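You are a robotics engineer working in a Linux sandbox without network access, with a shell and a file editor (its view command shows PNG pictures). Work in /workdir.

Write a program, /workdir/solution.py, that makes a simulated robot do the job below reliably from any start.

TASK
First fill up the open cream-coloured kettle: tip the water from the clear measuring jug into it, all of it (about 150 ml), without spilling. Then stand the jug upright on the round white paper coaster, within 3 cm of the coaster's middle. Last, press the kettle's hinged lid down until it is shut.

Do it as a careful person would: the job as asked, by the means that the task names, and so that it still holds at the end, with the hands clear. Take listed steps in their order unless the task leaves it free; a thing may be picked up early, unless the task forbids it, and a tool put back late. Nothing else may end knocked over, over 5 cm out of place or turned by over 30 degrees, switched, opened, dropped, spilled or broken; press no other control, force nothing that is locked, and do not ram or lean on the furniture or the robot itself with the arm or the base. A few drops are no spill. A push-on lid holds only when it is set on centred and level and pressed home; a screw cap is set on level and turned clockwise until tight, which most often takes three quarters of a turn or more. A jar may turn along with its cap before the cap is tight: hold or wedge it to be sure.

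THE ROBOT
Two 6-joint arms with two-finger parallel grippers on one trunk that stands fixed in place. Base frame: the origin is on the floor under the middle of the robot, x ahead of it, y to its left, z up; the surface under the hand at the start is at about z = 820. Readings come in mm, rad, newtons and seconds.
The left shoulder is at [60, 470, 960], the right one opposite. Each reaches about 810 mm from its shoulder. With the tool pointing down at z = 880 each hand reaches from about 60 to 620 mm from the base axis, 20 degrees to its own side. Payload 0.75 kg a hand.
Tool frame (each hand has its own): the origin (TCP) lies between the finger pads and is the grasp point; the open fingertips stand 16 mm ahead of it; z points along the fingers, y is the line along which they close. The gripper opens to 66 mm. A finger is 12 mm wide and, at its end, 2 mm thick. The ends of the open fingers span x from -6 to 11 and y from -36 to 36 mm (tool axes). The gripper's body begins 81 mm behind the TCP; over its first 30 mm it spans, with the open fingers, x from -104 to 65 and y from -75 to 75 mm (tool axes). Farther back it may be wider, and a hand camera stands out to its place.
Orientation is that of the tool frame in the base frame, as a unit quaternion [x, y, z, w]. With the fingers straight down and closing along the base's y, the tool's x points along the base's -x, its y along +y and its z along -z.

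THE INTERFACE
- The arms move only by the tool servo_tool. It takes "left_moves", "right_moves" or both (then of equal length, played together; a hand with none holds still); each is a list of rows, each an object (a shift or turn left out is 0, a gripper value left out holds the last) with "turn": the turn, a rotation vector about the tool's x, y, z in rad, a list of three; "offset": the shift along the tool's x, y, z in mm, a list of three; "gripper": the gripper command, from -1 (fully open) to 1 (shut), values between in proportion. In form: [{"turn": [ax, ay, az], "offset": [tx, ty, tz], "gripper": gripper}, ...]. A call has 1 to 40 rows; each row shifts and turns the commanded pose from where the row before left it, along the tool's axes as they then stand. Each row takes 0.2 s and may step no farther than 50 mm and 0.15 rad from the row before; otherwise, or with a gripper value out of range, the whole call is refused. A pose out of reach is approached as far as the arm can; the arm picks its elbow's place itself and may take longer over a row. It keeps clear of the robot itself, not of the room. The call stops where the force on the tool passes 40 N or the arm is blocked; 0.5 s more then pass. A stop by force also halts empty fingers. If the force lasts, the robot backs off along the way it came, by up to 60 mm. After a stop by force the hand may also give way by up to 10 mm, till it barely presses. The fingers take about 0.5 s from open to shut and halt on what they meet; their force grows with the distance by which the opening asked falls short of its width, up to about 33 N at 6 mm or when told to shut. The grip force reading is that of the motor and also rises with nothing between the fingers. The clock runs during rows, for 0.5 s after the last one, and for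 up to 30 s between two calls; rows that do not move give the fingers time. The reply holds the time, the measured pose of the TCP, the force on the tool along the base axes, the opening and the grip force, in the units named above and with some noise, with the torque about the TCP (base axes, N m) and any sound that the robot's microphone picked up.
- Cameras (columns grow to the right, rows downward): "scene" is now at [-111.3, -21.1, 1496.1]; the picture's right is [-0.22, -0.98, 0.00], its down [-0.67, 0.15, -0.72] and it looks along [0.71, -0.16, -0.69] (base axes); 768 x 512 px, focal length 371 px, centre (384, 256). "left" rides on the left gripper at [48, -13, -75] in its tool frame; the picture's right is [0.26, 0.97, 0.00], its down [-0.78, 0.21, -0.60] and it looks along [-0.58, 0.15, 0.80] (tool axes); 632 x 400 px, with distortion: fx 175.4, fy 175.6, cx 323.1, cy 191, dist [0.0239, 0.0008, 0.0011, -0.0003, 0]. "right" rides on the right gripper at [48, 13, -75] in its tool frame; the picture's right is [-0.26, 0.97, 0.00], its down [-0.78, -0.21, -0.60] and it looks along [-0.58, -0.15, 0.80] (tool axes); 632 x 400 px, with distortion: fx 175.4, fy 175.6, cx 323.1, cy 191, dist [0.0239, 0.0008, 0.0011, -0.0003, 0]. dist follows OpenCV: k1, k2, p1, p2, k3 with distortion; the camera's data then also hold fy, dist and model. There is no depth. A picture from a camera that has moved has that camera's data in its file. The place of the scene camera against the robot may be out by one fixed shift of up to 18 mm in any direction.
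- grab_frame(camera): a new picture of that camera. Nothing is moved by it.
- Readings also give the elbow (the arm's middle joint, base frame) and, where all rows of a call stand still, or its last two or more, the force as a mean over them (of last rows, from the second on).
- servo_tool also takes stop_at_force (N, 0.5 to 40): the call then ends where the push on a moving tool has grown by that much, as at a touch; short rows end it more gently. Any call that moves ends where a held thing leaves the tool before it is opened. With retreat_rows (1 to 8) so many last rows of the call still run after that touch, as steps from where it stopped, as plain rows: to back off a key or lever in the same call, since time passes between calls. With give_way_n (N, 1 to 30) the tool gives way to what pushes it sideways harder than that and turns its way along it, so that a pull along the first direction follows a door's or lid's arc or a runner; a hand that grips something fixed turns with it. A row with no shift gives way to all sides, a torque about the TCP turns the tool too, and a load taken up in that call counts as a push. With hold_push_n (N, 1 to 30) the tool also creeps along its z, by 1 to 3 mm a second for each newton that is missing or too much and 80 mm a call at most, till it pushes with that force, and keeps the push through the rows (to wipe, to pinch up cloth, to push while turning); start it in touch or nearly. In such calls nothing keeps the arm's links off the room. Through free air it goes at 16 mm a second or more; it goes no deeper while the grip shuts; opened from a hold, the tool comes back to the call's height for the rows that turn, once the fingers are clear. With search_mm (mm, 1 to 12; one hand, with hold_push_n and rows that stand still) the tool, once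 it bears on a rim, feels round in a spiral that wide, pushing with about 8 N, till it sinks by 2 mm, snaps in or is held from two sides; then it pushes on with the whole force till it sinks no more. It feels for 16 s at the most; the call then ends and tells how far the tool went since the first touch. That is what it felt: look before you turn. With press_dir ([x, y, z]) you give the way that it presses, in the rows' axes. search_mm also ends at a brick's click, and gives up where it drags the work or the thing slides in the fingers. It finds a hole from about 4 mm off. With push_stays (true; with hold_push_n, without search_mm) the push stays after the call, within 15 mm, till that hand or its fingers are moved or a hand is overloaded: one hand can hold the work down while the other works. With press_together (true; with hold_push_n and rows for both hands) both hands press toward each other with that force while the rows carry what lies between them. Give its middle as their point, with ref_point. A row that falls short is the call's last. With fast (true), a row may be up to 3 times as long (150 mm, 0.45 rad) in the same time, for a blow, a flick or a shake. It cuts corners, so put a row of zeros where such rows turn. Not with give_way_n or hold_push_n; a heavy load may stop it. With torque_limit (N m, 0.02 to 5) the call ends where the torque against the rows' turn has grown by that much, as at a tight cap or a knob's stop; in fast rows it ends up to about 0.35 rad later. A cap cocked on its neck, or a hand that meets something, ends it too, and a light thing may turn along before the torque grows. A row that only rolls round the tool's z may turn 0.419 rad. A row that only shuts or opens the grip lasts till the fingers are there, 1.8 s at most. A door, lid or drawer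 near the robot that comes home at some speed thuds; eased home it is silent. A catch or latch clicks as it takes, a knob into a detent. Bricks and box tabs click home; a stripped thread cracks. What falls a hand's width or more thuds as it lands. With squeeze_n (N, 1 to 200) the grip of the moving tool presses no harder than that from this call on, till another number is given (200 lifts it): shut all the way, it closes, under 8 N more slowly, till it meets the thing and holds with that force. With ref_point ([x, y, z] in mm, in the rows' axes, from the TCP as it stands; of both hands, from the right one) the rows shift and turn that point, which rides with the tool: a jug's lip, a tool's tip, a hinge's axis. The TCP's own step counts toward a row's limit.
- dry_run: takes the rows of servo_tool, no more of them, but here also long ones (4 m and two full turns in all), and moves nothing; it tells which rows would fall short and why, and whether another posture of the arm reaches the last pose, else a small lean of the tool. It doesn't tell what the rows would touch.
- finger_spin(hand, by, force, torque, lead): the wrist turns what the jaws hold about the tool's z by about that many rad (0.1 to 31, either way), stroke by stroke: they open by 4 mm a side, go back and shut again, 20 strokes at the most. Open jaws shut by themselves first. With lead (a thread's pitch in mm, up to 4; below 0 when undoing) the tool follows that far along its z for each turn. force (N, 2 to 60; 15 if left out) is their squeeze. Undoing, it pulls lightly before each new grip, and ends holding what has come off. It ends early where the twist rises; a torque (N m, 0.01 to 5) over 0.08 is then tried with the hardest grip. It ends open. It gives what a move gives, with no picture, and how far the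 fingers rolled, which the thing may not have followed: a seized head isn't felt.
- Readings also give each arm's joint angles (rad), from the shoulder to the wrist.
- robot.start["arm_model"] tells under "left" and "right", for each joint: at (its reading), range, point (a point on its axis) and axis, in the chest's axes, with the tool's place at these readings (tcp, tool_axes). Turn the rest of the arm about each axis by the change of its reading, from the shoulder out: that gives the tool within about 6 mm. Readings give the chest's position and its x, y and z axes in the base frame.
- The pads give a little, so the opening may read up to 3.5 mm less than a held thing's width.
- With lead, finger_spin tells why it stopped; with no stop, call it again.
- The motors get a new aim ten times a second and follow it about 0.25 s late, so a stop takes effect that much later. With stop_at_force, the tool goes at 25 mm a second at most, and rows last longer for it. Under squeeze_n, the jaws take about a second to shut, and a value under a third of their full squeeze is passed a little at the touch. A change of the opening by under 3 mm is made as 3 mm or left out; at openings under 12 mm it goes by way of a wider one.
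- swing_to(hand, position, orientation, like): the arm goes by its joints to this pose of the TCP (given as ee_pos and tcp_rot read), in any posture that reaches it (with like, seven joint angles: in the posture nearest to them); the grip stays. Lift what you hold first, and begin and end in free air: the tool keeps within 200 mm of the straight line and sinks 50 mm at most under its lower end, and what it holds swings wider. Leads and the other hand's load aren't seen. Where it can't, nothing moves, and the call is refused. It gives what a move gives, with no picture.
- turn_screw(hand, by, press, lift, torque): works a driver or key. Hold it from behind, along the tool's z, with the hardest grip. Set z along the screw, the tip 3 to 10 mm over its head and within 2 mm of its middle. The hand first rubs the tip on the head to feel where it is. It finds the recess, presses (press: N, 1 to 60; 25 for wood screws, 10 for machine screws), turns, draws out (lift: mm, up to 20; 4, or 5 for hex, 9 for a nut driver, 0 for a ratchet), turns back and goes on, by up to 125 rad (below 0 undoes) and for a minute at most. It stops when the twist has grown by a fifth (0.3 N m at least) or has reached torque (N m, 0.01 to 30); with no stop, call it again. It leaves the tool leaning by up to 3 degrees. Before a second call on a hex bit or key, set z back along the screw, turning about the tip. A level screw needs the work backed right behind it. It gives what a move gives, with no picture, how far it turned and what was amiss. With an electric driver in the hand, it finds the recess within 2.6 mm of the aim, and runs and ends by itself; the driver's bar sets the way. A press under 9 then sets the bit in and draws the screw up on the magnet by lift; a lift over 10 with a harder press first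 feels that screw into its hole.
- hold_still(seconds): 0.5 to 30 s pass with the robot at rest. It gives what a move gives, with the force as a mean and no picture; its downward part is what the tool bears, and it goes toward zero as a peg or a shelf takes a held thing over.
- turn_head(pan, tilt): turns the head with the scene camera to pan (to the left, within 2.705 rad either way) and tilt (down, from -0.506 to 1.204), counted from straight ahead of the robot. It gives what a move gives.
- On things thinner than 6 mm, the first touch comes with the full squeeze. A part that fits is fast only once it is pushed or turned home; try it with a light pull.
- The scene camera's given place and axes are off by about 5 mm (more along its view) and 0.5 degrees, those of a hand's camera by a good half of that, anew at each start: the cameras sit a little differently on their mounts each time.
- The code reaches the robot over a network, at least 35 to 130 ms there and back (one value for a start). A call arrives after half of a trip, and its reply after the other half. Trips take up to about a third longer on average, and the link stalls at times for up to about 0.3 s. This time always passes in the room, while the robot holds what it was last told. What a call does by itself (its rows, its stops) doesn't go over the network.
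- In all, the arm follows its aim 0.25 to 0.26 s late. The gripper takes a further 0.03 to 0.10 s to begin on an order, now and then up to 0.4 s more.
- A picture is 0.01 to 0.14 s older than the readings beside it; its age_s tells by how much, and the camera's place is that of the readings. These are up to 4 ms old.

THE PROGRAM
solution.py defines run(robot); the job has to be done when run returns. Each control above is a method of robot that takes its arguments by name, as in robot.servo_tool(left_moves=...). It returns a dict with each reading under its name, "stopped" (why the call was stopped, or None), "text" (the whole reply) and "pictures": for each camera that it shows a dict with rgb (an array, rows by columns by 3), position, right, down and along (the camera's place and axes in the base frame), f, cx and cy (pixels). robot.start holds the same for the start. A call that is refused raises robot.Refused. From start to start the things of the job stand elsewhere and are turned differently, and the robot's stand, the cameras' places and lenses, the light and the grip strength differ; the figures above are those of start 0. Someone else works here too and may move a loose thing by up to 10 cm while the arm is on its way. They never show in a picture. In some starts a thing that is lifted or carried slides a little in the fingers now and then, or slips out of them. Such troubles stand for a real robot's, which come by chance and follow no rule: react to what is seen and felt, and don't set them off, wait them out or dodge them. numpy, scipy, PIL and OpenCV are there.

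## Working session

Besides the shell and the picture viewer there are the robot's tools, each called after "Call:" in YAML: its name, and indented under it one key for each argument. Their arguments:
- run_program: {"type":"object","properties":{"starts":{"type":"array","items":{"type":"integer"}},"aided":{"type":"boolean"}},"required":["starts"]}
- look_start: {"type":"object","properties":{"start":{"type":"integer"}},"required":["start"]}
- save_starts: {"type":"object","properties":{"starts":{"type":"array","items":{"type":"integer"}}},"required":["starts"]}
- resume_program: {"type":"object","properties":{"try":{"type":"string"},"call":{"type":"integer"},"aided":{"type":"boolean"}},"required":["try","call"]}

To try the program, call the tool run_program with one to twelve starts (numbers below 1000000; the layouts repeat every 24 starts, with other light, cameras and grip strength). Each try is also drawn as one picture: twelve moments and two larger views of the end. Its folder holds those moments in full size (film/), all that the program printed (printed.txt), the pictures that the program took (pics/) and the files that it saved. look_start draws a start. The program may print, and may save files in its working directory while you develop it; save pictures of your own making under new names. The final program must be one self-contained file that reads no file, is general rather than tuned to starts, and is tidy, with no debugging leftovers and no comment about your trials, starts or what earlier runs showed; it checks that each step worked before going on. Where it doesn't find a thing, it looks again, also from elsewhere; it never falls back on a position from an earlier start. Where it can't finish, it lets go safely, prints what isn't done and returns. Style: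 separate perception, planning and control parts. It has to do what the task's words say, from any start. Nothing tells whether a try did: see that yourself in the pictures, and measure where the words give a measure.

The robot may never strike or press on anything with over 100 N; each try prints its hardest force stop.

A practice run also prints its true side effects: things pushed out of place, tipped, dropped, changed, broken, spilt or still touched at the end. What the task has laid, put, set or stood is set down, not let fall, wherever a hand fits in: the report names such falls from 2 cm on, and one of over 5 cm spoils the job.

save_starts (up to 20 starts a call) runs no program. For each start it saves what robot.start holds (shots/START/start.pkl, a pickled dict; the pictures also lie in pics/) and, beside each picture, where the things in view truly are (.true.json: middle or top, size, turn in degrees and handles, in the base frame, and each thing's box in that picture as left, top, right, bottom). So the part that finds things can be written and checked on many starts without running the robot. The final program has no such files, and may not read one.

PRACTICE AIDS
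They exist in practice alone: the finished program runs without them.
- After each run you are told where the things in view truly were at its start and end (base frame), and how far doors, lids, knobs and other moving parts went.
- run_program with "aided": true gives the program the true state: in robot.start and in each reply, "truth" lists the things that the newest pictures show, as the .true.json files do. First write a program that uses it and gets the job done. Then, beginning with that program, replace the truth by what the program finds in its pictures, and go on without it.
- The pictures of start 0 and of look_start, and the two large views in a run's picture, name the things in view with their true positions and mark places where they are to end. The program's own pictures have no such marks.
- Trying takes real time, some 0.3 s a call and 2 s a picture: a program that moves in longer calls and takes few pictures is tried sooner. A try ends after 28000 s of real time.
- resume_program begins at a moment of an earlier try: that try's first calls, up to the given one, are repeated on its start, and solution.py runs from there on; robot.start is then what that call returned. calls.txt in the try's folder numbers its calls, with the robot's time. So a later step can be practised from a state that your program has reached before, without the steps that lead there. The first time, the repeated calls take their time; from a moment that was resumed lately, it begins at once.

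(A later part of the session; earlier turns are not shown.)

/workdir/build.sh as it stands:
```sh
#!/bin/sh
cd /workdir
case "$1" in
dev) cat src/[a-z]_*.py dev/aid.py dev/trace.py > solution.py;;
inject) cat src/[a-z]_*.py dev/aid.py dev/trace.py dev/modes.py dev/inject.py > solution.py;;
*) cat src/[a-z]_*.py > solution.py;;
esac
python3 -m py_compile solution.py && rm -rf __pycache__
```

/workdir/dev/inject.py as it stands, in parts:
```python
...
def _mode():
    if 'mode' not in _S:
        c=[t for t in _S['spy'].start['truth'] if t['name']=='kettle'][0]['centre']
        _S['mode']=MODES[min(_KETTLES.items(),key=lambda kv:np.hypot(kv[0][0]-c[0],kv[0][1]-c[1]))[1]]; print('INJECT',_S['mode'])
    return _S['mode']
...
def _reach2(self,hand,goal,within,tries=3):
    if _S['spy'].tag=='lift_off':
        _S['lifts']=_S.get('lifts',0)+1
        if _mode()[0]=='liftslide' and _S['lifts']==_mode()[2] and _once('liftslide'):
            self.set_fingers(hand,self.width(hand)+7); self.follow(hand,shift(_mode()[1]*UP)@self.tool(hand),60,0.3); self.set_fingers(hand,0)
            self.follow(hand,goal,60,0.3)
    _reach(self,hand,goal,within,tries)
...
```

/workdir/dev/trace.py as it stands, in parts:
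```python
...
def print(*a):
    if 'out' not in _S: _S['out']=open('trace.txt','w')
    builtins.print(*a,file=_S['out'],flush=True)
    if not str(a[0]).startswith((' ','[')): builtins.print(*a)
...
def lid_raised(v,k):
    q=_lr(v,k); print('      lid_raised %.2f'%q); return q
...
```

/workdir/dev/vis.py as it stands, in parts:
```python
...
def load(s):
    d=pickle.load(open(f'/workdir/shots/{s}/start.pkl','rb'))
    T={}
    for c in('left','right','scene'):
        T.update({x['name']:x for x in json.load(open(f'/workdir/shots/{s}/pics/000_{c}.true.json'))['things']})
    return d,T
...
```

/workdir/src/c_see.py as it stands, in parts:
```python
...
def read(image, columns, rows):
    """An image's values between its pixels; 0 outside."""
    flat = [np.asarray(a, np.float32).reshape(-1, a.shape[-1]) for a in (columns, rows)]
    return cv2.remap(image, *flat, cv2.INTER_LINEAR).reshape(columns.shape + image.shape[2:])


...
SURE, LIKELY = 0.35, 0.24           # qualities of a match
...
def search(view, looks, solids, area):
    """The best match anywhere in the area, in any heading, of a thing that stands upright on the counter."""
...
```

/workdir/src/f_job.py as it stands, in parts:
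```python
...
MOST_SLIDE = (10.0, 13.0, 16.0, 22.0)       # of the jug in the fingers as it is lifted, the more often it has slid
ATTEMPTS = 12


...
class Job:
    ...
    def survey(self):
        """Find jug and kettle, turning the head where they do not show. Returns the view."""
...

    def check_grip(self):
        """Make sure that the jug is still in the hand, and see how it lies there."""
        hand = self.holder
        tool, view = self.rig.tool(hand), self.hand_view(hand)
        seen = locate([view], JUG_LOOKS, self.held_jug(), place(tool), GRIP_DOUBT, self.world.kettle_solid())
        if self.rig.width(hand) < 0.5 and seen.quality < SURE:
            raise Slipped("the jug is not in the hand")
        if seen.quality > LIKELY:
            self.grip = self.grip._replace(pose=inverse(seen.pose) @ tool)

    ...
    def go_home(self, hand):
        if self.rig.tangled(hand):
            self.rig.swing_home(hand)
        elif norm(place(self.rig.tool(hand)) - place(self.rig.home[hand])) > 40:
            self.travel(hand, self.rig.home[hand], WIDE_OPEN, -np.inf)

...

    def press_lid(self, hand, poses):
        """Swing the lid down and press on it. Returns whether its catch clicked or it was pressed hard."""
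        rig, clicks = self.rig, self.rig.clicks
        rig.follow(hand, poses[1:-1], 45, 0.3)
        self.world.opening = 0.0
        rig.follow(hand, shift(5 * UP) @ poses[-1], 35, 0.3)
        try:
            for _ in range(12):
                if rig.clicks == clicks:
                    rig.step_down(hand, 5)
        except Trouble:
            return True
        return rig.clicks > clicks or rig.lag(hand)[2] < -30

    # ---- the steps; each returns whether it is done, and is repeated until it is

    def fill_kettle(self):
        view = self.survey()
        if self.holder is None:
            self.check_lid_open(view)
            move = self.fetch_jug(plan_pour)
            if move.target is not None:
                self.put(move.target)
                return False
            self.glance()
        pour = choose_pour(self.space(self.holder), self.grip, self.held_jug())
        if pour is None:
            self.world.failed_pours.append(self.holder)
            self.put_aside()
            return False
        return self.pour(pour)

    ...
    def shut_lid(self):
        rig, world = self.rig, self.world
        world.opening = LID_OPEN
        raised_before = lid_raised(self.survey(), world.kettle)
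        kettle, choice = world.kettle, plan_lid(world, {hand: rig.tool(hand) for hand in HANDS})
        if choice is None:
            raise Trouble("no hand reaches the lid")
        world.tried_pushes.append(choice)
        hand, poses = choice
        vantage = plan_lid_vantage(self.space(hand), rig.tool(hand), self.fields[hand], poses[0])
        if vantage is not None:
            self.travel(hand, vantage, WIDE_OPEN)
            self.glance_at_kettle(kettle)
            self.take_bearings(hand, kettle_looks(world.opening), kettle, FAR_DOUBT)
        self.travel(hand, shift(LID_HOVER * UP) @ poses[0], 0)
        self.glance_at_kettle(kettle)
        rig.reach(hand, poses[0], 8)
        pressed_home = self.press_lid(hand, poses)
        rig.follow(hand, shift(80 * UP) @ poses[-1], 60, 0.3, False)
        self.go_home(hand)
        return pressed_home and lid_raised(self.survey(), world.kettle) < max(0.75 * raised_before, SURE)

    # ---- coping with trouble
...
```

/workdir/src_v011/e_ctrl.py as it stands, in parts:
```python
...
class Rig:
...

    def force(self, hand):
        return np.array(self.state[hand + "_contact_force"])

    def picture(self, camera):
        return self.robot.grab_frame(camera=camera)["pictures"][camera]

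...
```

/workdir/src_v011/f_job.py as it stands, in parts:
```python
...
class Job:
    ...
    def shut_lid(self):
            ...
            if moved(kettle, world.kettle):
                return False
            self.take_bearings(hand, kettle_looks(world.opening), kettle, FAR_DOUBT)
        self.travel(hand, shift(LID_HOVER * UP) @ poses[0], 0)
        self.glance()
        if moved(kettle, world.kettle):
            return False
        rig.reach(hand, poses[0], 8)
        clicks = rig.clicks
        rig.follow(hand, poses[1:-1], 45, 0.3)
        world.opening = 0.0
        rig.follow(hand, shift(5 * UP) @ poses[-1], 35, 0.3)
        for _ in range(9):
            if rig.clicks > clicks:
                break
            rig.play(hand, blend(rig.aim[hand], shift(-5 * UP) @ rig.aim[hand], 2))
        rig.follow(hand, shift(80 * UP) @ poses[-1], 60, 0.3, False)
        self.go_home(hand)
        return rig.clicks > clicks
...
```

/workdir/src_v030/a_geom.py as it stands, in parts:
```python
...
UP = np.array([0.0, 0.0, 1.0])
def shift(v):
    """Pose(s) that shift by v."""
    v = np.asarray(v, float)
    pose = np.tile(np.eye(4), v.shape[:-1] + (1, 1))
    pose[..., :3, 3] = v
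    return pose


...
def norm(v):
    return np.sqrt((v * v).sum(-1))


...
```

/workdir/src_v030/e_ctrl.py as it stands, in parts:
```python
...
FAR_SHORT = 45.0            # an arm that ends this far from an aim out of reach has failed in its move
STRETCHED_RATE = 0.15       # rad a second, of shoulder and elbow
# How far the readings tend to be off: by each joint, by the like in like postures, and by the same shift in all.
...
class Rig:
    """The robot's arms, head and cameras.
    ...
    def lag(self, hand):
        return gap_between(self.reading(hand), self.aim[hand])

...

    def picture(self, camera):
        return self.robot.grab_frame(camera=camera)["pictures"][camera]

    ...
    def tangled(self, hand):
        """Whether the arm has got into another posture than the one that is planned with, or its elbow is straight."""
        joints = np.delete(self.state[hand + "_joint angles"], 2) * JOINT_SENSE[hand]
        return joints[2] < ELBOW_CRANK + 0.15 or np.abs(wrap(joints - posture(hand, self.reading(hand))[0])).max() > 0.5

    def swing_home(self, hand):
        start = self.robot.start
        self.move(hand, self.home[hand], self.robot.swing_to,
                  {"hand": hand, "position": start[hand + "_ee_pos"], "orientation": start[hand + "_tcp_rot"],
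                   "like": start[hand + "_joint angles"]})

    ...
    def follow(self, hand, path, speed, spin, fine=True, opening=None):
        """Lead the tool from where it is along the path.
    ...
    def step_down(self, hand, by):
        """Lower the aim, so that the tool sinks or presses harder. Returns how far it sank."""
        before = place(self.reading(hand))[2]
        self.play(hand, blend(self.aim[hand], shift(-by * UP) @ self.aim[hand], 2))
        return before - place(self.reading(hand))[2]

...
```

```bash
cd /workdir; awk '/\[172 t297.7\] press_lid/{p=1} /\[189 t323.0\] shut_lid/{p=0} p{print}' runs/039_start336/trace.txt | grep -v world | cut -c1-130 | tail -11
python3 - <<'EOF'
import pickle
L=pickle.load(open('/workdir/runs/039_start336/log.pkl','rb'))
for i in (184,185,186):
    n,t,k,d=L[i]; print(i,k, d['clock'], d['right_ee_pos'], d['right_tcp_rot'], d['right_contact_force'], d['stopped'])
print(L[186][3]['text'][:900]); print(L[186][3].keys())
EOF
cat runs/0[123]*/trace.txt | grep -oE "lag \[[^]]*\]" | tr -d 'lag[],' | awk '{d=sqrt($1*$1+$2*$2+$3*$3); h[int(d/10)]++} END{for(k in h) print k*10, h[k]}' | sort -n | tr '\n' ';'
```

```text
      181 play right z 1040.7 lag [-7.0, -3.0, -37.0] F [4.0, -1.0, 29.0] w 0.0
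      182 play right z 1040.4 lag [-8.0, -3.0, -42.0] F [4.0, -2.0, 32.0] w 0.0
      183 play right z 1040.2 lag [-8.0, -3.0, -47.0] F [7.0, -2.0, 35.0] w 0.0
      184 play right z 1040.1 lag [-9.0, -4.0, -52.0] F [3.0, -3.0, 37.0] w 0.0
      185 play right z 1040.0 lag [-9.0, -4.0, -57.0] F [-0.0, -5.0, 40.0] w 0.0
      186 play right z 1041.8 lag [-10.0, -5.0, -63.0] F [2.0, 1.0, 7.0] w 0.0
      187 follow right err [-7.9, -8.9, 61.9, 4.6, -6.2, -1.2] lag [3.0, 7.0, -47.0] F [-3.0, 2.0, -9.0] w 0.0
[187 t318.8] travel ('right', [300.0, -470.0, 1158.0], [-0.01, 0.0, -1.0])
      188 follow right err [-13.3, -6.5, 20.7, 5.2, -5.5, -1.0] lag [10.0, 6.0, -17.0] F [0.0, 2.0, -9.0] w 66.0
      lid_raised 0.40
[189 t323.0] withdraw 
184 {'right_moves': [{'offset': [2.0483839756828957, -0.001151077057556904, 1.4332207656835863], 'turn': [2.305912182248122e-18, 4.1414942808503706e-17, -1.3533491646266967e-17]}, {'offset': [2.048383975683123, -0.001151077057556904, 1.4332207656835863], 'turn': [3.719962153951084e-18, 4.1414942808503706e-17, 1.2201099224928709e-17]}]} 313.7 [433.2, -189.8, 1039.2] [-0.527, 0.685, 0.278, 0.419] [2.7, -2.8, 37.3] None
185 {'right_moves': [{'offset': [2.0483839756830093, -0.001151077057556904, 1.4332207656835863], 'turn': [2.601153385131158e-18, 4.1414942808503706e-17, 1.3800120121623139e-17]}, {'offset': [2.0483839756828957, -0.0011510770575000606, 1.4332207656837], 'turn': [1.4668056056331777e-18, 4.1414942808503706e-17, 1.542134964188277e-17]}]} 314.7 [433.8, -189.6, 1039.1] [-0.527, 0.682, 0.277, 0.423] [-0.2, -5.0, 40.5] None
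186 {'right_moves': [{'offset': [2.048383975683123, -0.001151077057556904, 1.4332207656835863], 'turn': [-2.269465582747655e-19, 4.1414942808503706e-17, 1.7842089610489615e-17]}, {'offset': [2.0483839756830093, -0.001151077057556904, 1.4332207656835863], 'turn': [-1.9051597115046537e-18, 4.1414942808503706e-17, -7.514954660097652e-18]}]} 316.2 [434.4, -188.7, 1040.9] [-0.529, 0.678, 0.277, 0.429] [1.8, 1.3, 6.6] None
clock: 316.2
left_ee_pos: [291.4, 469.1, 1161.2]
left_tcp_rot: [0.006, 1.0, -0.02, 0.001]
left_contact_force: [0.1, -0.7, 0.3]
left_torque: [-0.01, 0.0, 0.01]
left_grip_width: 66.0
left_finger_force: 0.1
left_joint angles: [-0.03, -0.367, 0.0, 1.599, 0.042, 1.909, -0.028]
left_elbow: [8.1, 469.0, 1260.9]
right_ee_pos: [434.4, -188.7, 1040.9]
right_tcp_rot: [-0.529, 0.678, 0.277, 0.429]
right_contact_force: [1.8, 1.3, 6.6]
right_torque: [-0.06, 0.08, 0.22]
right_grip_width: 0.0
right_finger_force: 0.0
right_joint angles: [0.349, 0.012, 0.0, 1.979, 1.271, 0.792, -1.775]
right_elbow: [120.1, -448.1, 1259.0]
right joints allow a turn about the tool's z of: [4.712, -1.222]
chest position: [0.1, -0.2, 960.0]
chest axes: [[1.0, 0.0, 0.0], [0.0, 1.0, 0.0], [0.0, 0.0, 1.0]]
head pan, tilt: [0.133, 0.864]
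dict_keys(['stopped', 'text', 'clock', 'left_ee_pos', 'left_tcp_rot', 'left_contact_force', 'left_torque', 'left_grip_width', 'left_finger_force', 'left_joint angles', 'left_elbow', 'right_ee_pos', 'right_tcp_rot', 'right_contact_force', 'right_torque', 'right_grip_width', 'right_finger_force', 'right_joint angles', 'right_elbow', "right joints allow a turn about the tool's z of", 'chest position', 'chest axes', 'head pan, tilt', 'truth', 'pictures'])
0 3555;10 833;20 380;30 142;40 48;50 51;60 64;70 25;80 11;90 1;
```

```bash
cd /workdir; for d in runs/0[123]*/; do [ -f $d/trace.txt ] && grep -A1 -m1 click $d/trace.txt | tail -1 | grep -E "play|follow" | sed -E 's/.*(play|follow).*lag \[[^,]*, [^,]*, ([^]]*)\] F \[[^,]*, [^,]*, ([^]]*)\].*/\1 \2 \3/'; done | awk '{printf "%s%d/%d ",substr($1,1,1),$2,$3} END{print ""}' | fold -w 200
python3 - <<'EOF'
p='/workdir/src/f_job.py'; s=open(p).read()
a=s.index("    def press_lid("); b=s.index("    # ---- the steps;")
s=s[:a]+'''    def press_lid(self, hand, poses):
        """Swing the lid down and press on it until its catch clicks. Returns whether it was pressed hard."""
        rig, clicks = self.rig, self.rig.clicks
        rig.follow(hand, poses[1:-1], 45, 0.3)
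        self.world.opening = 0.0
        rig.follow(hand, shift(5 * UP) @ poses[-1], 35, 0.3)
        try:
            for _ in range(14):
                if rig.clicks == clicks and rig.force(hand)[2] < HARD_PRESS:
                    rig.step_down(hand, 5)
        except Trouble:
            return True
        return rig.lag(hand)[2] < -25

'''+s[b:]
s=s.replace('''        pressed_home = self.press_lid(hand, poses)
''','''        clicks = rig.clicks
        pressed_hard = self.press_lid(hand, poses)
''')
s=s.replace('''        return pressed_home and lid_raised(self.survey(), world.kettle) < max(0.75 * raised_before, SURE)
''','''        return rig.clicks > clicks or (pressed_hard and self.lid_shows_shut())
''')
s=s.replace('''        raised_before = lid_raised(self.survey(), world.kettle)
''','''        self.survey()
''')
s=s.replace('''    def check_grip(self):
''','''    def lid_shows_shut(self):
        return lid_raised(self.survey(), self.world.kettle) < max(0.8 * self.lid_when_open, 0.3)

    def check_grip(self):
''')
s=s.replace('''ATTEMPTS = 12
''','''HARD_PRESS = 34.0           # newtons; at 40 the robot eases off by itself
ATTEMPTS = 12
''')
s=s.replace('''        if self.rig.tangled(hand):
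''','''        if self.rig.tangled(hand) or self.rig.aim_lost(hand):
''')
open(p,'w').write(s)
p='/workdir/src/e_ctrl.py'; s=open(p).read()
s=s.replace('''    def picture(self, camera):
''','''    def force(self, hand):
        return self.state[hand + "_contact_force"]

    def picture(self, camera):
''')
s=s.replace('''    def swing_home(self, hand):
''','''    def aim_lost(self, hand):
        """Whether an arm in free air is too far from its aim for a mere lag; the robot then follows another."""
        return norm(self.lag(hand)[:3]) > LARGEST_LAG

    def swing_home(self, hand):
''')
s=s.replace('''STRETCHED_RATE =''','''LARGEST_LAG = 42.0
STRETCHED_RATE =''')
open(p,'w').write(s)
EOF
python3 - <<'EOF'
import glob,re
import numpy as np
out=[]
for f in glob.glob('/workdir/runs/0[123]*/trace.txt'):
    if '039_start336' in f: continue
    last={}
    for l in open(f):
        m=re.search(r'(follow|play) (left|right).*lag \[([^]]*)\]',l)
        if m: last[m[2]]=np.linalg.norm([float(x) for x in m[3].split(',')])
        m=re.search(r"travel \('(left|right)', \[300.0",l)
        if m and m[1] in last: out.append((round(last[m[1]]),f.split('/')[-2]))
out.sort(); print(len(out),out[-10:])
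EOF
```

```text
p5/4 p-8/17 p-12/18 f-10/11 p-13/24 p0/11 p-4/17 p-12/17 f-3/12 p-8/14 p4/7 p-4/21 p-7/18 p-9/13 p-6/21 p-2/14 p-1/7 p-6/18 p-13/13 p-5/18 p-3/11 p-8/17 p-8/18 p-8/22 p-3/17 p-12/17 p-11/18 f-3/10 p-1
2/14 p-12/18 p-4/18 p-6/20 p-6/16 p-6/9 p-4/16 p-5/11 p-7/20 f-2/7 f-5/17 p-7/14 p-21/15 p-3/8 p-4/14 f0/6 p-4/20 p-11/23 p-11/19 p-5/14 f-2/5 p-1/7 f-3/9 f-4/6 p-1/7 p-5/17 p-2/15 p-7/8 f-4/10 p0/12 
p-11/20 p-11/20 p-3/13 p0/17 p0/13 p-7/13 p-3/15 p-7/21 p-8/17 p-6/19 p-6/17 p-8/17 p-11/12 p-13/12 p-17/14 p-15/13 p-10/12 f-7/9 f0/8 p-3/6 p-1/11 p-10/14 p-8/22 p-6/11 p-1/17 f-2/14 p-2/6 f-7/19 p-2
/7 p-5/21 f-4/4 p-2/13 p-1/6 p-4/8 p1/9 p-1/18 p-3/11 p-5/20 
280 [(29, '015_start12'), (29, '018_start2400'), (29, '020_start2400'), (30, '011_start1'), (30, '016_start204'), (34, '018_start2402'), (34, '018_start2402'), (34, '020_start2402'), (34, '020_start2402'), (35, '020_start2400')]
```

```bash
cd /workdir; cat >> dev/inject.py <<'EOF'

_mv=Rig.move
def _mv2(self,*a):
    try: return _mv(self,*a)
    finally:
        if _mode()[0]=='deaf':
            self.clicks=0; globals()['HARD_PRESS']=_mode()[1]
Rig.move=_mv2
_sh=Rig.swing_home
def _sh2(self,hand): print('SWING HOME',hand); _sh(self,hand)
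Rig.swing_home=_sh2
EOF
sed -i 's/self.width(hand)+7)/self.width(hand)+14)/' dev/inject.py
cat > dev/modes.py <<'EOF'
import collections
MODES=collections.defaultdict(lambda:('none',),{0:('deaf',99),1:('deaf',34),2:('liftslide',16,1),3:('liftslide',25,1),5:('liftslide',33,2)})
EOF
./build.sh inject; sed -n '/def shut_lid/,/coping/p' src/f_job.py
```

```text
    def shut_lid(self):
        rig, world = self.rig, self.world
        world.opening = LID_OPEN
        self.survey()
        kettle, choice = world.kettle, plan_lid(world, {hand: rig.tool(hand) for hand in HANDS})
        if choice is None:
            raise Trouble("no hand reaches the lid")
        world.tried_pushes.append(choice)
        hand, poses = choice
        vantage = plan_lid_vantage(self.space(hand), rig.tool(hand), self.fields[hand], poses[0])
        if vantage is not None:
            self.travel(hand, vantage, WIDE_OPEN)
            self.glance_at_kettle(kettle)
            self.take_bearings(hand, kettle_looks(world.opening), kettle, FAR_DOUBT)
        self.travel(hand, shift(LID_HOVER * UP) @ poses[0], 0)
        self.glance_at_kettle(kettle)
        rig.reach(hand, poses[0], 8)
        clicks = rig.clicks
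        pressed_hard = self.press_lid(hand, poses)
        rig.follow(hand, shift(80 * UP) @ poses[-1], 60, 0.3, False)
        self.go_home(hand)
        return rig.clicks > clicks or (pressed_hard and self.lid_shows_shut())

    # ---- coping with trouble
```

Call:
run_program:
  starts: [336,337,338,339,341]
  aided: true

```text
start 336: the program ran to its end; ended at 250 s after 155 calls; force stops 1, the hardest at 40 N; side effects: none; picture: runs/040_start336/film.png
truly, at the start (base frame, mm): measuring jug middle [370.0, 144.0, 892.0], turned -90.0 degrees; kettle middle [475.0, -147.0, 918.0], turned 11.0 degrees; right coaster top [661.0, 212.0, 820.0], turned -172.0 degrees; kettle lid middle [496.0, -143.0, 1076.0], turned to 81.8 degrees (shut 0.0, open 82.0); cleaning cloth middle [447.0, 348.0, 823.0], its own corners [[337.0, 463.0, 823.0], [331.0, 245.0, 823.0], [551.0, 238.0, 823.0], [557.0, 456.0, 823.0]], 100% lying open; mirror cloth middle [447.0, 608.0, 823.0], its own corners [[337.0, 723.0, 823.0], [330.0, 506.0, 823.0], [550.0, 498.0, 823.0], [557.0, 715.0, 823.0]], 100% lying open; mug middle [630.0, 440.0, 867.0], turned -20.0 degrees
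truly, at the end (base frame, mm): measuring jug middle [658.0, 199.0, 893.0], turned -94.0 degrees; kettle middle [475.0, -147.0, 918.0], turned 11.0 degrees; right coaster top [661.0, 212.0, 820.0], turned -172.0 degrees; kettle lid middle [447.0, -152.0, 1019.0], turned to -0.0 degrees (shut 0.0, open 82.0); cleaning cloth middle [447.0, 348.0, 823.0], its own corners [[337.0, 463.0, 823.0], [331.0, 245.0, 823.0], [551.0, 238.0, 823.0], [557.0, 456.0, 823.0]], 100% lying open; mirror cloth middle [447.0, 608.0, 823.0], its own corners [[337.0, 723.0, 823.0], [330.0, 506.0, 823.0], [550.0, 498.0, 823.0], [557.0, 715.0, 823.0]], 100% lying open; mug middle [630.0, 440.0, 867.0], turned -20.0 degrees
truly, parts that move: kettle lid turns from 0 (shut) to 82 (open) degrees: 81.8 at the start, -0 to 81.8 on the way, -0 at the end; make-up mirror arm turns from 0 (shut) to 60 (open) degrees: 60 at the start, 60 to 60 on the way, 60 at the end; top linen drawer slides from 0 (shut) to 360 (open) mm: 0 at the start, 0 to 0 on the way, 0 at the end; make-up mirror turns from 0 (shut) to 35 (open) degrees: -0 at the start, -0 to -0 on the way, -0 at the end; kettle switch turns from 0 (shut) to 14 (open) degrees: 0 at the start, 0 to 0 on the way, 0 at the end; small spray bottle trigger turns from 0 (shut) to 20 (open) degrees: -0 at the start, -0 to -0 on the way, -0 at the end
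INJECT ('deaf', 99)
Trouble: the jug slides in the fingers
Done: fill the kettle
Done: stand the jug on the coaster
Done: shut the lid
Done: see that the jug is still on the coaster

start 337: the program ran to its end; ended at 191 s after 114 calls; force stops 0; side effects: none; picture: runs/040_start337/film.png
truly, at the start (base frame, mm): measuring jug middle [467.0, 21.0, 892.0], turned -90.0 degrees; kettle middle [489.0, -226.0, 918.0], turned 104.0 degrees; right coaster top [716.0, 202.0, 820.0], turned -161.0 degrees; kettle lid middle [483.0, -205.0, 1076.0], turned to 81.8 degrees (shut 0.0, open 82.0); make-up mirror arm middle [532.0, 582.0, 1380.0], turned to 60.0 degrees (shut 0.0, open 60.0); mirror cloth middle [447.0, 558.0, 823.0], its own corners [[337.0, 673.0, 823.0], [330.0, 456.0, 823.0], [550.0, 448.0, 823.0], [557.0, 665.0, 823.0]], 100% lying open; cleaning cloth middle [447.0, 298.0, 823.0], its own corners [[337.0, 413.0, 823.0], [331.0, 195.0, 823.0], [551.0, 188.0, 823.0], [557.0, 406.0, 823.0]], 100% lying open; make-up mirror middle [583.0, 552.0, 1480.0], turned to -0.0 degrees (shut 0.0, open 35.0); mug middle [630.0, 390.0, 867.0], turned -20.0 degrees
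truly, at the end (base frame, mm): measuring jug middle [711.0, 191.0, 893.0], turned -142.0 degrees; kettle middle [490.0, -225.0, 918.0], turned 104.0 degrees; right coaster top [716.0, 202.0, 820.0], turned -161.0 degrees; kettle lid middle [496.0, -253.0, 1019.0], turned to -0.0 degrees (shut 0.0, open 82.0); make-up mirror arm middle [532.0, 582.0, 1380.0], turned to 60.0 degrees (shut 0.0, open 60.0); mirror cloth middle [447.0, 558.0, 823.0], its own corners [[337.0, 673.0, 823.0], [330.0, 456.0, 823.0], [550.0, 448.0, 823.0], [557.0, 665.0, 823.0]], 100% lying open; cleaning cloth middle [447.0, 298.0, 823.0], its own corners [[337.0, 413.0, 823.0], [331.0, 195.0, 823.0], [551.0, 188.0, 823.0], [557.0, 406.0, 823.0]], 100% lying open; make-up mirror middle [583.0, 552.0, 1480.0], turned to -0.0 degrees (shut 0.0, open 35.0); mug middle [630.0, 390.0, 867.0], turned -20.0 degrees
truly, parts that move: kettle lid turns from 0 (shut) to 82 (open) degrees: 81.8 at the start, -0 to 81.8 on the way, -0 at the end; make-up mirror arm turns from 0 (shut) to 60 (open) degrees: 60 at the start, 60 to 60 on the way, 60 at the end; make-up mirror turns from 0 (shut) to 35 (open) degrees: -0 at the start, -0 to -0 on the way, -0 at the end; kettle switch turns from 0 (shut) to 14 (open) degrees: 0 at the start, 0 to 0 on the way, 0 at the end; top linen drawer slides from 0 (shut) to 360 (open) mm: 0 at the start, 0 to 0 on the way, 0 at the end; small spray bottle trigger turns from 0 (shut) to 20 (open) degrees: -0 at the start, -0 to -0 on the way, -0 at the end; hair dryer switch slides from 0 (shut) to 16 (open) mm: -0 at the start, -0 to -0 on the way, -0 at the end
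INJECT ('deaf', 34)
Done: fill the kettle
Done: stand the jug on the coaster
Done: shut the lid
Done: see that the jug is still on the coaster

start 338: the program ran to its end; ended at 151 s after 81 calls; force stops 0; side effects: none; picture: runs/040_start338/film.png
truly, at the start (base frame, mm): measuring jug middle [270.0, 165.0, 892.0], turned -90.0 degrees; kettle middle [377.0, -82.0, 918.0], turned 19.0 degrees; right coaster top [479.0, 226.0, 820.0], turned 112.0 degrees; kettle lid middle [397.0, -74.0, 1076.0], turned to 81.8 degrees (shut 0.0, open 82.0); make-up mirror arm middle [432.0, 682.0, 1380.0], turned to 60.0 degrees (shut 0.0, open 60.0); cleaning cloth middle [347.0, 398.0, 823.0], its own corners [[237.0, 513.0, 823.0], [231.0, 295.0, 823.0], [451.0, 288.0, 823.0], [457.0, 506.0, 823.0]], 100% lying open; mug middle [530.0, 490.0, 867.0], turned -20.0 degrees; mirror cloth middle [347.0, 658.0, 823.0], its own corners [[237.0, 773.0, 823.0], [230.0, 556.0, 823.0], [450.0, 548.0, 823.0], [457.0, 765.0, 823.0]], 100% lying open; spent reed middle [650.0, -452.0, 917.0], turned -90.0 degrees
truly, at the end (base frame, mm): measuring jug middle [472.0, 223.0, 893.0], turned -169.0 degrees; kettle middle [377.0, -82.0, 918.0], turned 19.0 degrees; kettle lid middle [350.0, -90.0, 1019.0], turned to -0.0 degrees (shut 0.0, open 82.0); make-up mirror arm middle [432.0, 682.0, 1380.0], turned to 60.0 degrees (shut 0.0, open 60.0); cleaning cloth middle [347.0, 398.0, 823.0], its own corners [[237.0, 513.0, 823.0], [231.0, 295.0, 823.0], [451.0, 288.0, 823.0], [457.0, 506.0, 823.0]], 100% lying open; mug middle [530.0, 490.0, 867.0], turned -20.0 degrees; mirror cloth middle [347.0, 658.0, 823.0], its own corners [[237.0, 773.0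, 823.0], [230.0, 556.0, 823.0], [450.0, 548.0, 823.0], [457.0, 765.0, 823.0]], 100% lying open; spent reed middle [650.0, -452.0, 917.0], turned -90.0 degrees
truly, parts that move: kettle lid turns from 0 (shut) to 82 (open) degrees: 81.8 at the start, -0 to 81.8 on the way, -0 at the end; make-up mirror arm turns from 0 (shut) to 60 (open) degrees: 60 at the start, 60 to 60 on the way, 60 at the end; kettle switch turns from 0 (shut) to 14 (open) degrees: 0 at the start, 0 to 0 on the way, 0 at the end; hair dryer switch slides from 0 (shut) to 16 (open) mm: -0 at the start, -0 to -0 on the way, -0 at the end; top linen drawer slides from 0 (shut) to 360 (open) mm: 0 at the start, 0 to 0 on the way, 0 at the end; make-up mirror turns from 0 (shut) to 35 (open) degrees: -0 at the start, -0 to -0 on the way, -0 at the end; small spray bottle trigger turns from 0 (shut) to 20 (open) degrees: -0 at the start, -0 to -0 on the way, -0 at the end
INJECT ('liftslide', 16, 1)
Done: fill the kettle
Done: stand the jug on the coaster
Done: shut the lid
Done: see that the jug is still on the coaster

start 339: the program ran to its end; ended at 192 s after 109 calls; force stops 0; side effects: none; picture: runs/040_start339/film.png
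truly, at the start (base frame, mm): measuring jug middle [337.0, 170.0, 892.0], turned -90.0 degrees; kettle middle [377.0, -73.0, 918.0], turned -72.0 degrees; right coaster top [585.0, 259.0, 820.0], turned 146.0 degrees; kettle lid middle [384.0, -93.0, 1076.0], turned to 81.8 degrees (shut 0.0, open 82.0); make-up mirror arm middle [432.0, 682.0, 1380.0], turned to 60.0 degrees (shut 0.0, open 60.0); cleaning cloth middle [347.0, 398.0, 823.0], its own corners [[237.0, 513.0, 823.0], [231.0, 295.0, 823.0], [451.0, 288.0, 823.0], [457.0, 506.0, 823.0]], 100% lying open; mug middle [530.0, 490.0, 867.0], turned -20.0 degrees; mirror cloth middle [347.0, 658.0, 823.0], its own corners [[237.0, 773.0, 823.0], [230.0, 556.0, 823.0], [450.0, 548.0, 823.0], [457.0, 765.0, 823.0]], 100% lying open; spent reed middle [650.0, -452.0, 917.0], turned -90.0 degrees
truly, at the end (base frame, mm): measuring jug middle [574.0, 250.0, 893.0], turned -160.0 degrees; kettle middle [377.0, -73.0, 918.0], turned -72.0 degrees; kettle lid middle [369.0, -46.0, 1019.0], turned to -0.0 degrees (shut 0.0, open 82.0); make-up mirror arm middle [432.0, 682.0, 1380.0], turned to 60.0 degrees (shut 0.0, open 60.0); cleaning cloth middle [347.0, 398.0, 823.0], its own corners [[237.0, 513.0, 823.0], [231.0, 295.0, 823.0], [451.0, 288.0, 823.0], [457.0, 506.0, 823.0]], 100% lying open; mug middle [530.0, 490.0, 867.0], turned -20.0 degrees; mirror cloth middle [347.0, 658.0, 823.0], its own corners [[237.0, 773.0, 823.0], [230.0, 556.0, 823.0], [450.0, 548.0, 823.0], [457.0, 765.0, 823.0]], 100% lying open; spent reed middle [650.0, -452.0, 917.0], turned -90.0 degrees
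truly, parts that move: kettle lid turns from 0 (shut) to 82 (open) degrees: 81.8 at the start, -0 to 81.8 on the way, -0 at the end; make-up mirror arm turns from 0 (shut) to 60 (open) degrees: 60 at the start, 60 to 60 on the way, 60 at the end; kettle switch turns from 0 (shut) to 14 (open) degrees: 0 at the start, 0 to 0 on the way, 0 at the end; small spray bottle trigger turns from 0 (shut) to 20 (open) degrees: -0 at the start, -0 to -0 on the way, -0 at the end; top linen drawer slides from 0 (shut) to 360 (open) mm: 0 at the start, 0 to 0 on the way, 0 at the end; hair dryer switch slides from 0 (shut) to 16 (open) mm: -0 at the start, -0 to -0 on the way, -0 at the end
INJECT ('liftslide', 25, 1)
Done: fill the kettle
Done: stand the jug on the coaster
Done: shut the lid
Done: see that the jug is still on the coaster

start 341: the program ran to its end; ended at 148 s after 76 calls; force stops 0; side effects: none; picture: runs/040_start341/film.png
truly, at the start (base frame, mm): measuring jug middle [379.0, 81.0, 892.0], turned -90.0 degrees; kettle middle [390.0, -161.0, 918.0], turned -64.0 degrees; right coaster top [596.0, 175.0, 820.0], turned 179.0 degrees; kettle lid middle [400.0, -180.0, 1076.0], turned to 81.8 degrees (shut 0.0, open 82.0); mirror cloth middle [397.0, 558.0, 823.0], its own corners [[287.0, 673.0, 823.0], [280.0, 456.0, 823.0], [500.0, 448.0, 823.0], [507.0, 665.0, 823.0]], 100% lying open; cleaning cloth middle [397.0, 298.0, 823.0], its own corners [[287.0, 413.0, 823.0], [281.0, 195.0, 823.0], [501.0, 188.0, 823.0], [507.0, 406.0, 823.0]], 100% lying open; kettle switch middle [314.0, -225.0, 842.0], turned to 0.0 degrees (shut 0.0, open 14.0); mug middle [580.0, 390.0, 867.0], turned -20.0 degrees
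truly, at the end (base frame, mm): measuring jug middle [592.0, 169.0, 893.0], turned -172.0 degrees; kettle middle [390.0, -161.0, 918.0], turned -64.0 degrees; kettle lid middle [378.0, -136.0, 1019.0], turned to -0.0 degrees (shut 0.0, open 82.0); mirror cloth middle [397.0, 558.0, 823.0], its own corners [[287.0, 673.0, 823.0], [280.0, 456.0, 823.0], [500.0, 448.0, 823.0], [507.0, 665.0, 823.0]], 100% lying open; cleaning cloth middle [397.0, 298.0, 823.0], its own corners [[287.0, 413.0, 823.0], [281.0, 195.0, 823.0], [501.0, 188.0, 823.0], [507.0, 406.0, 823.0]], 100% lying open; kettle switch middle [314.0, -225.0, 842.0], turned to 0.0 degrees (shut 0.0, open 14.0); mug middle [580.0, 390.0, 867.0], turned -20.0 degrees
truly, parts that move: kettle lid turns from 0 (shut) to 82 (open) degrees: 81.8 at the start, -0 to 81.8 on the way, -0 at the end; kettle switch turns from 0 (shut) to 14 (open) degrees: 0 at the start, 0 to 0 on the way, 0 at the end; top linen drawer slides from 0 (shut) to 360 (open) mm: 0 at the start, 0 to 0 on the way, 0 at the end; small spray bottle trigger turns from 0 (shut) to 20 (open) degrees: -0 at the start, -0 to -0 on the way, -0 at the end; make-up mirror arm turns from 0 (shut) to 60 (open) degrees: 60 at the start, 60 to 60 on the way, 60 at the end; make-up mirror turns from 0 (shut) to 35 (open) degrees: -0 at the start, -0 to -0 on the way, -0 at the end; hair dryer switch slides from 0 (shut) to 16 (open) mm: -0 at the start, -0 to -0 on the way, -0 at the end
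INJECT ('liftslide', 33, 2)
Done: fill the kettle
Done: stand the jug on the coaster
Done: shut the lid
Done: see that the jug is still on the coaster
```

```bash
cd /workdir; for s in 336 338 339; do echo == $s; awk '/lift_off/{n=13} n>0{print; n--}' runs/040_start$s/trace.txt | grep -E "lift_off|seen_drop|injected|TRUE jug|Trouble|play|follow|locate" | cut -c1-120 | head -12; done; grep -E "^\[.*(take|lift_off)|Trouble" runs/040_start336/trace.txt
```

```text
== 336
[14 t20.7] lift_off 
      15 locate jug x1 q0.54 [-4.6, -1.4, 1.0, 1.0, -1.3, 0.8]
      seen_drop 4.4
        TRUE jug-belief [-11.0, 1.8, 0.5, 1.6, -0.0, 2.1] z 0.5 tilt 0.0
      16 follow right err [0.2, 0.5, -3.7, -1.0, 0.2, 0.5] lag [-0.0, 2.0, 33.0] F [2.0, 10.0, -9.0] w 5.9
      17 locate jug x1 q0.60 [-9.9, -2.7, -7.3, -0.6, 1.0, 1.1]
      seen_drop 18.1
        TRUE jug-belief [-19.3, -0.6, -12.4, 0.7, 2.2, 3.4] z 22.2 tilt 3.0
      18 play right z 950.4 lag [-0.0, 2.0, 27.0] F [2.0, 7.0, -5.0] w 5.6
      19 play right z 950.8 lag [-0.0, 2.0, 21.0] F [0.0, 5.0, -4.0] w 5.6
      20 play right z 949.9 lag [-0.0, 2.0, 16.0] F [2.0, 10.0, -2.0] w 5.6
      21 play right z 950.1 lag [-0.0, 2.0, 9.0] F [-1.0, 0.0, 2.0] w 5.6
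== 338
[12 t19.7] lift_off 
      13 locate jug x1 q0.50 [-1.7, -1.1, -0.8, 2.5, -0.1, -0.1]
      seen_drop 3.5
        TRUE jug-belief [-2.6, -2.4, 3.5, 2.3, 0.4, 0.6] z 0.7 tilt 1.0
  injected now
      15 follow left err [-0.6, 0.3, -5.2, -0.4, 0.4, 0.3] lag [-1.0, -2.0, 17.0] F [2.0, -11.0, -11.0] w 19.7
      17 follow left err [-0.6, 1.7, -1.3, 0.2, 0.1, -0.0] lag [-0.0, -3.0, 18.0] F [2.0, -2.0, -12.0] w 9.4
      18 locate jug x1 q0.52 [6.4, -3.5, -0.3, -1.7, 0.3, 1.0]
      seen_drop -7.5
        TRUE jug-belief [-7.6, -4.8, -5.4, 1.2, 5.0, 4.2] z 30.8 tilt 5.0
      19 locate jug x1 q0.52 [4.3, -2.4, 0.9, 1.4, 0.5, 3.0]
        TRUE jug-belief [-6.2, -4.2, -8.6, -0.2, 4.5, 1.3] z 30.8 tilt 5.0
== 339
[15 t23.0] lift_off 
      16 locate jug x1 q0.42 [-2.3, -0.8, -1.3, -0.3, -0.5, -0.7]
      seen_drop 4.2
        TRUE jug-belief [-6.4, -6.6, -0.6, 0.2, 0.1, -1.1] z 0.5 tilt 0.0
  injected now
      18 follow left err [-1.6, 1.1, -4.9, 0.1, 0.3, 0.1] lag [-1.0, -3.0, 20.0] F [1.0, -4.0, -10.0] w 20.0
      20 follow left err [-1.8, 0.9, -4.5, 0.1, 0.3, 0.1] lag [1.0, -3.0, 23.0] F [2.0, 0.0, -14.0] w 10.2
      21 locate jug x1 q0.37 [1.4, -2.7, -4.4, -0.2, 0.9, -0.7]
      seen_drop 3.2
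        TRUE jug-belief [2.2, 2.4, -9.2, 4.3, 0.3, 4.2] z 27.6 tilt 4.0
      22 locate jug x1 q0.44 [9.1, -1.6, -2.4, 2.9, -0.1, -0.2]
        TRUE jug-belief [-8.2, -1.5, -11.9, 0.9, 0.9, 4.4] z 27.5 tilt 4.0
[4 t8.4] take right g[1]
[14 t20.7] lift_off 
Trouble: the jug slides in the fingers
[37 t59.1] take right g[0]
[49 t72.7] lift_off 
[105 t167.0] take left g[1]
[113 t177.2] lift_off 
```

```bash
cd /workdir; ./build.sh; sed -n 1,22p solution.py; python3 -m pyflakes solution.py 2>&1 | head; awk 'length>125' solution.py | wc -l; grep -nE "open\(|pickle|truth|start ?[0-9]|TODO|debug" solution.py | head; rm -rf src_v041; cp -r src src_v041; cp solution.py dev/solution_v041.py; wc -l solution.py
```

```text
"""Fill the kettle from the measuring jug, stand the jug on the coaster, shut the kettle's lid.

Lengths are in mm and angles in rad; poses are 4 x 4 matrices in the base frame.
The parts are: shapes of the things, perception, planning, control, and the job itself.
"""
import itertools
from collections import namedtuple
from contextlib import suppress
from functools import partial

import cv2
import numpy as np
from scipy.spatial.transform import Rotation

# ======================================================================================
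# Poses
# ======================================================================================

DEG = np.pi / 180
UP = np.array([0.0, 0.0, 1.0])


python3.13: No module named pyflakes
0
1571:    def check_lid_open(self, view):
1836:            self.check_lid_open(view)
1925 solution.py
```

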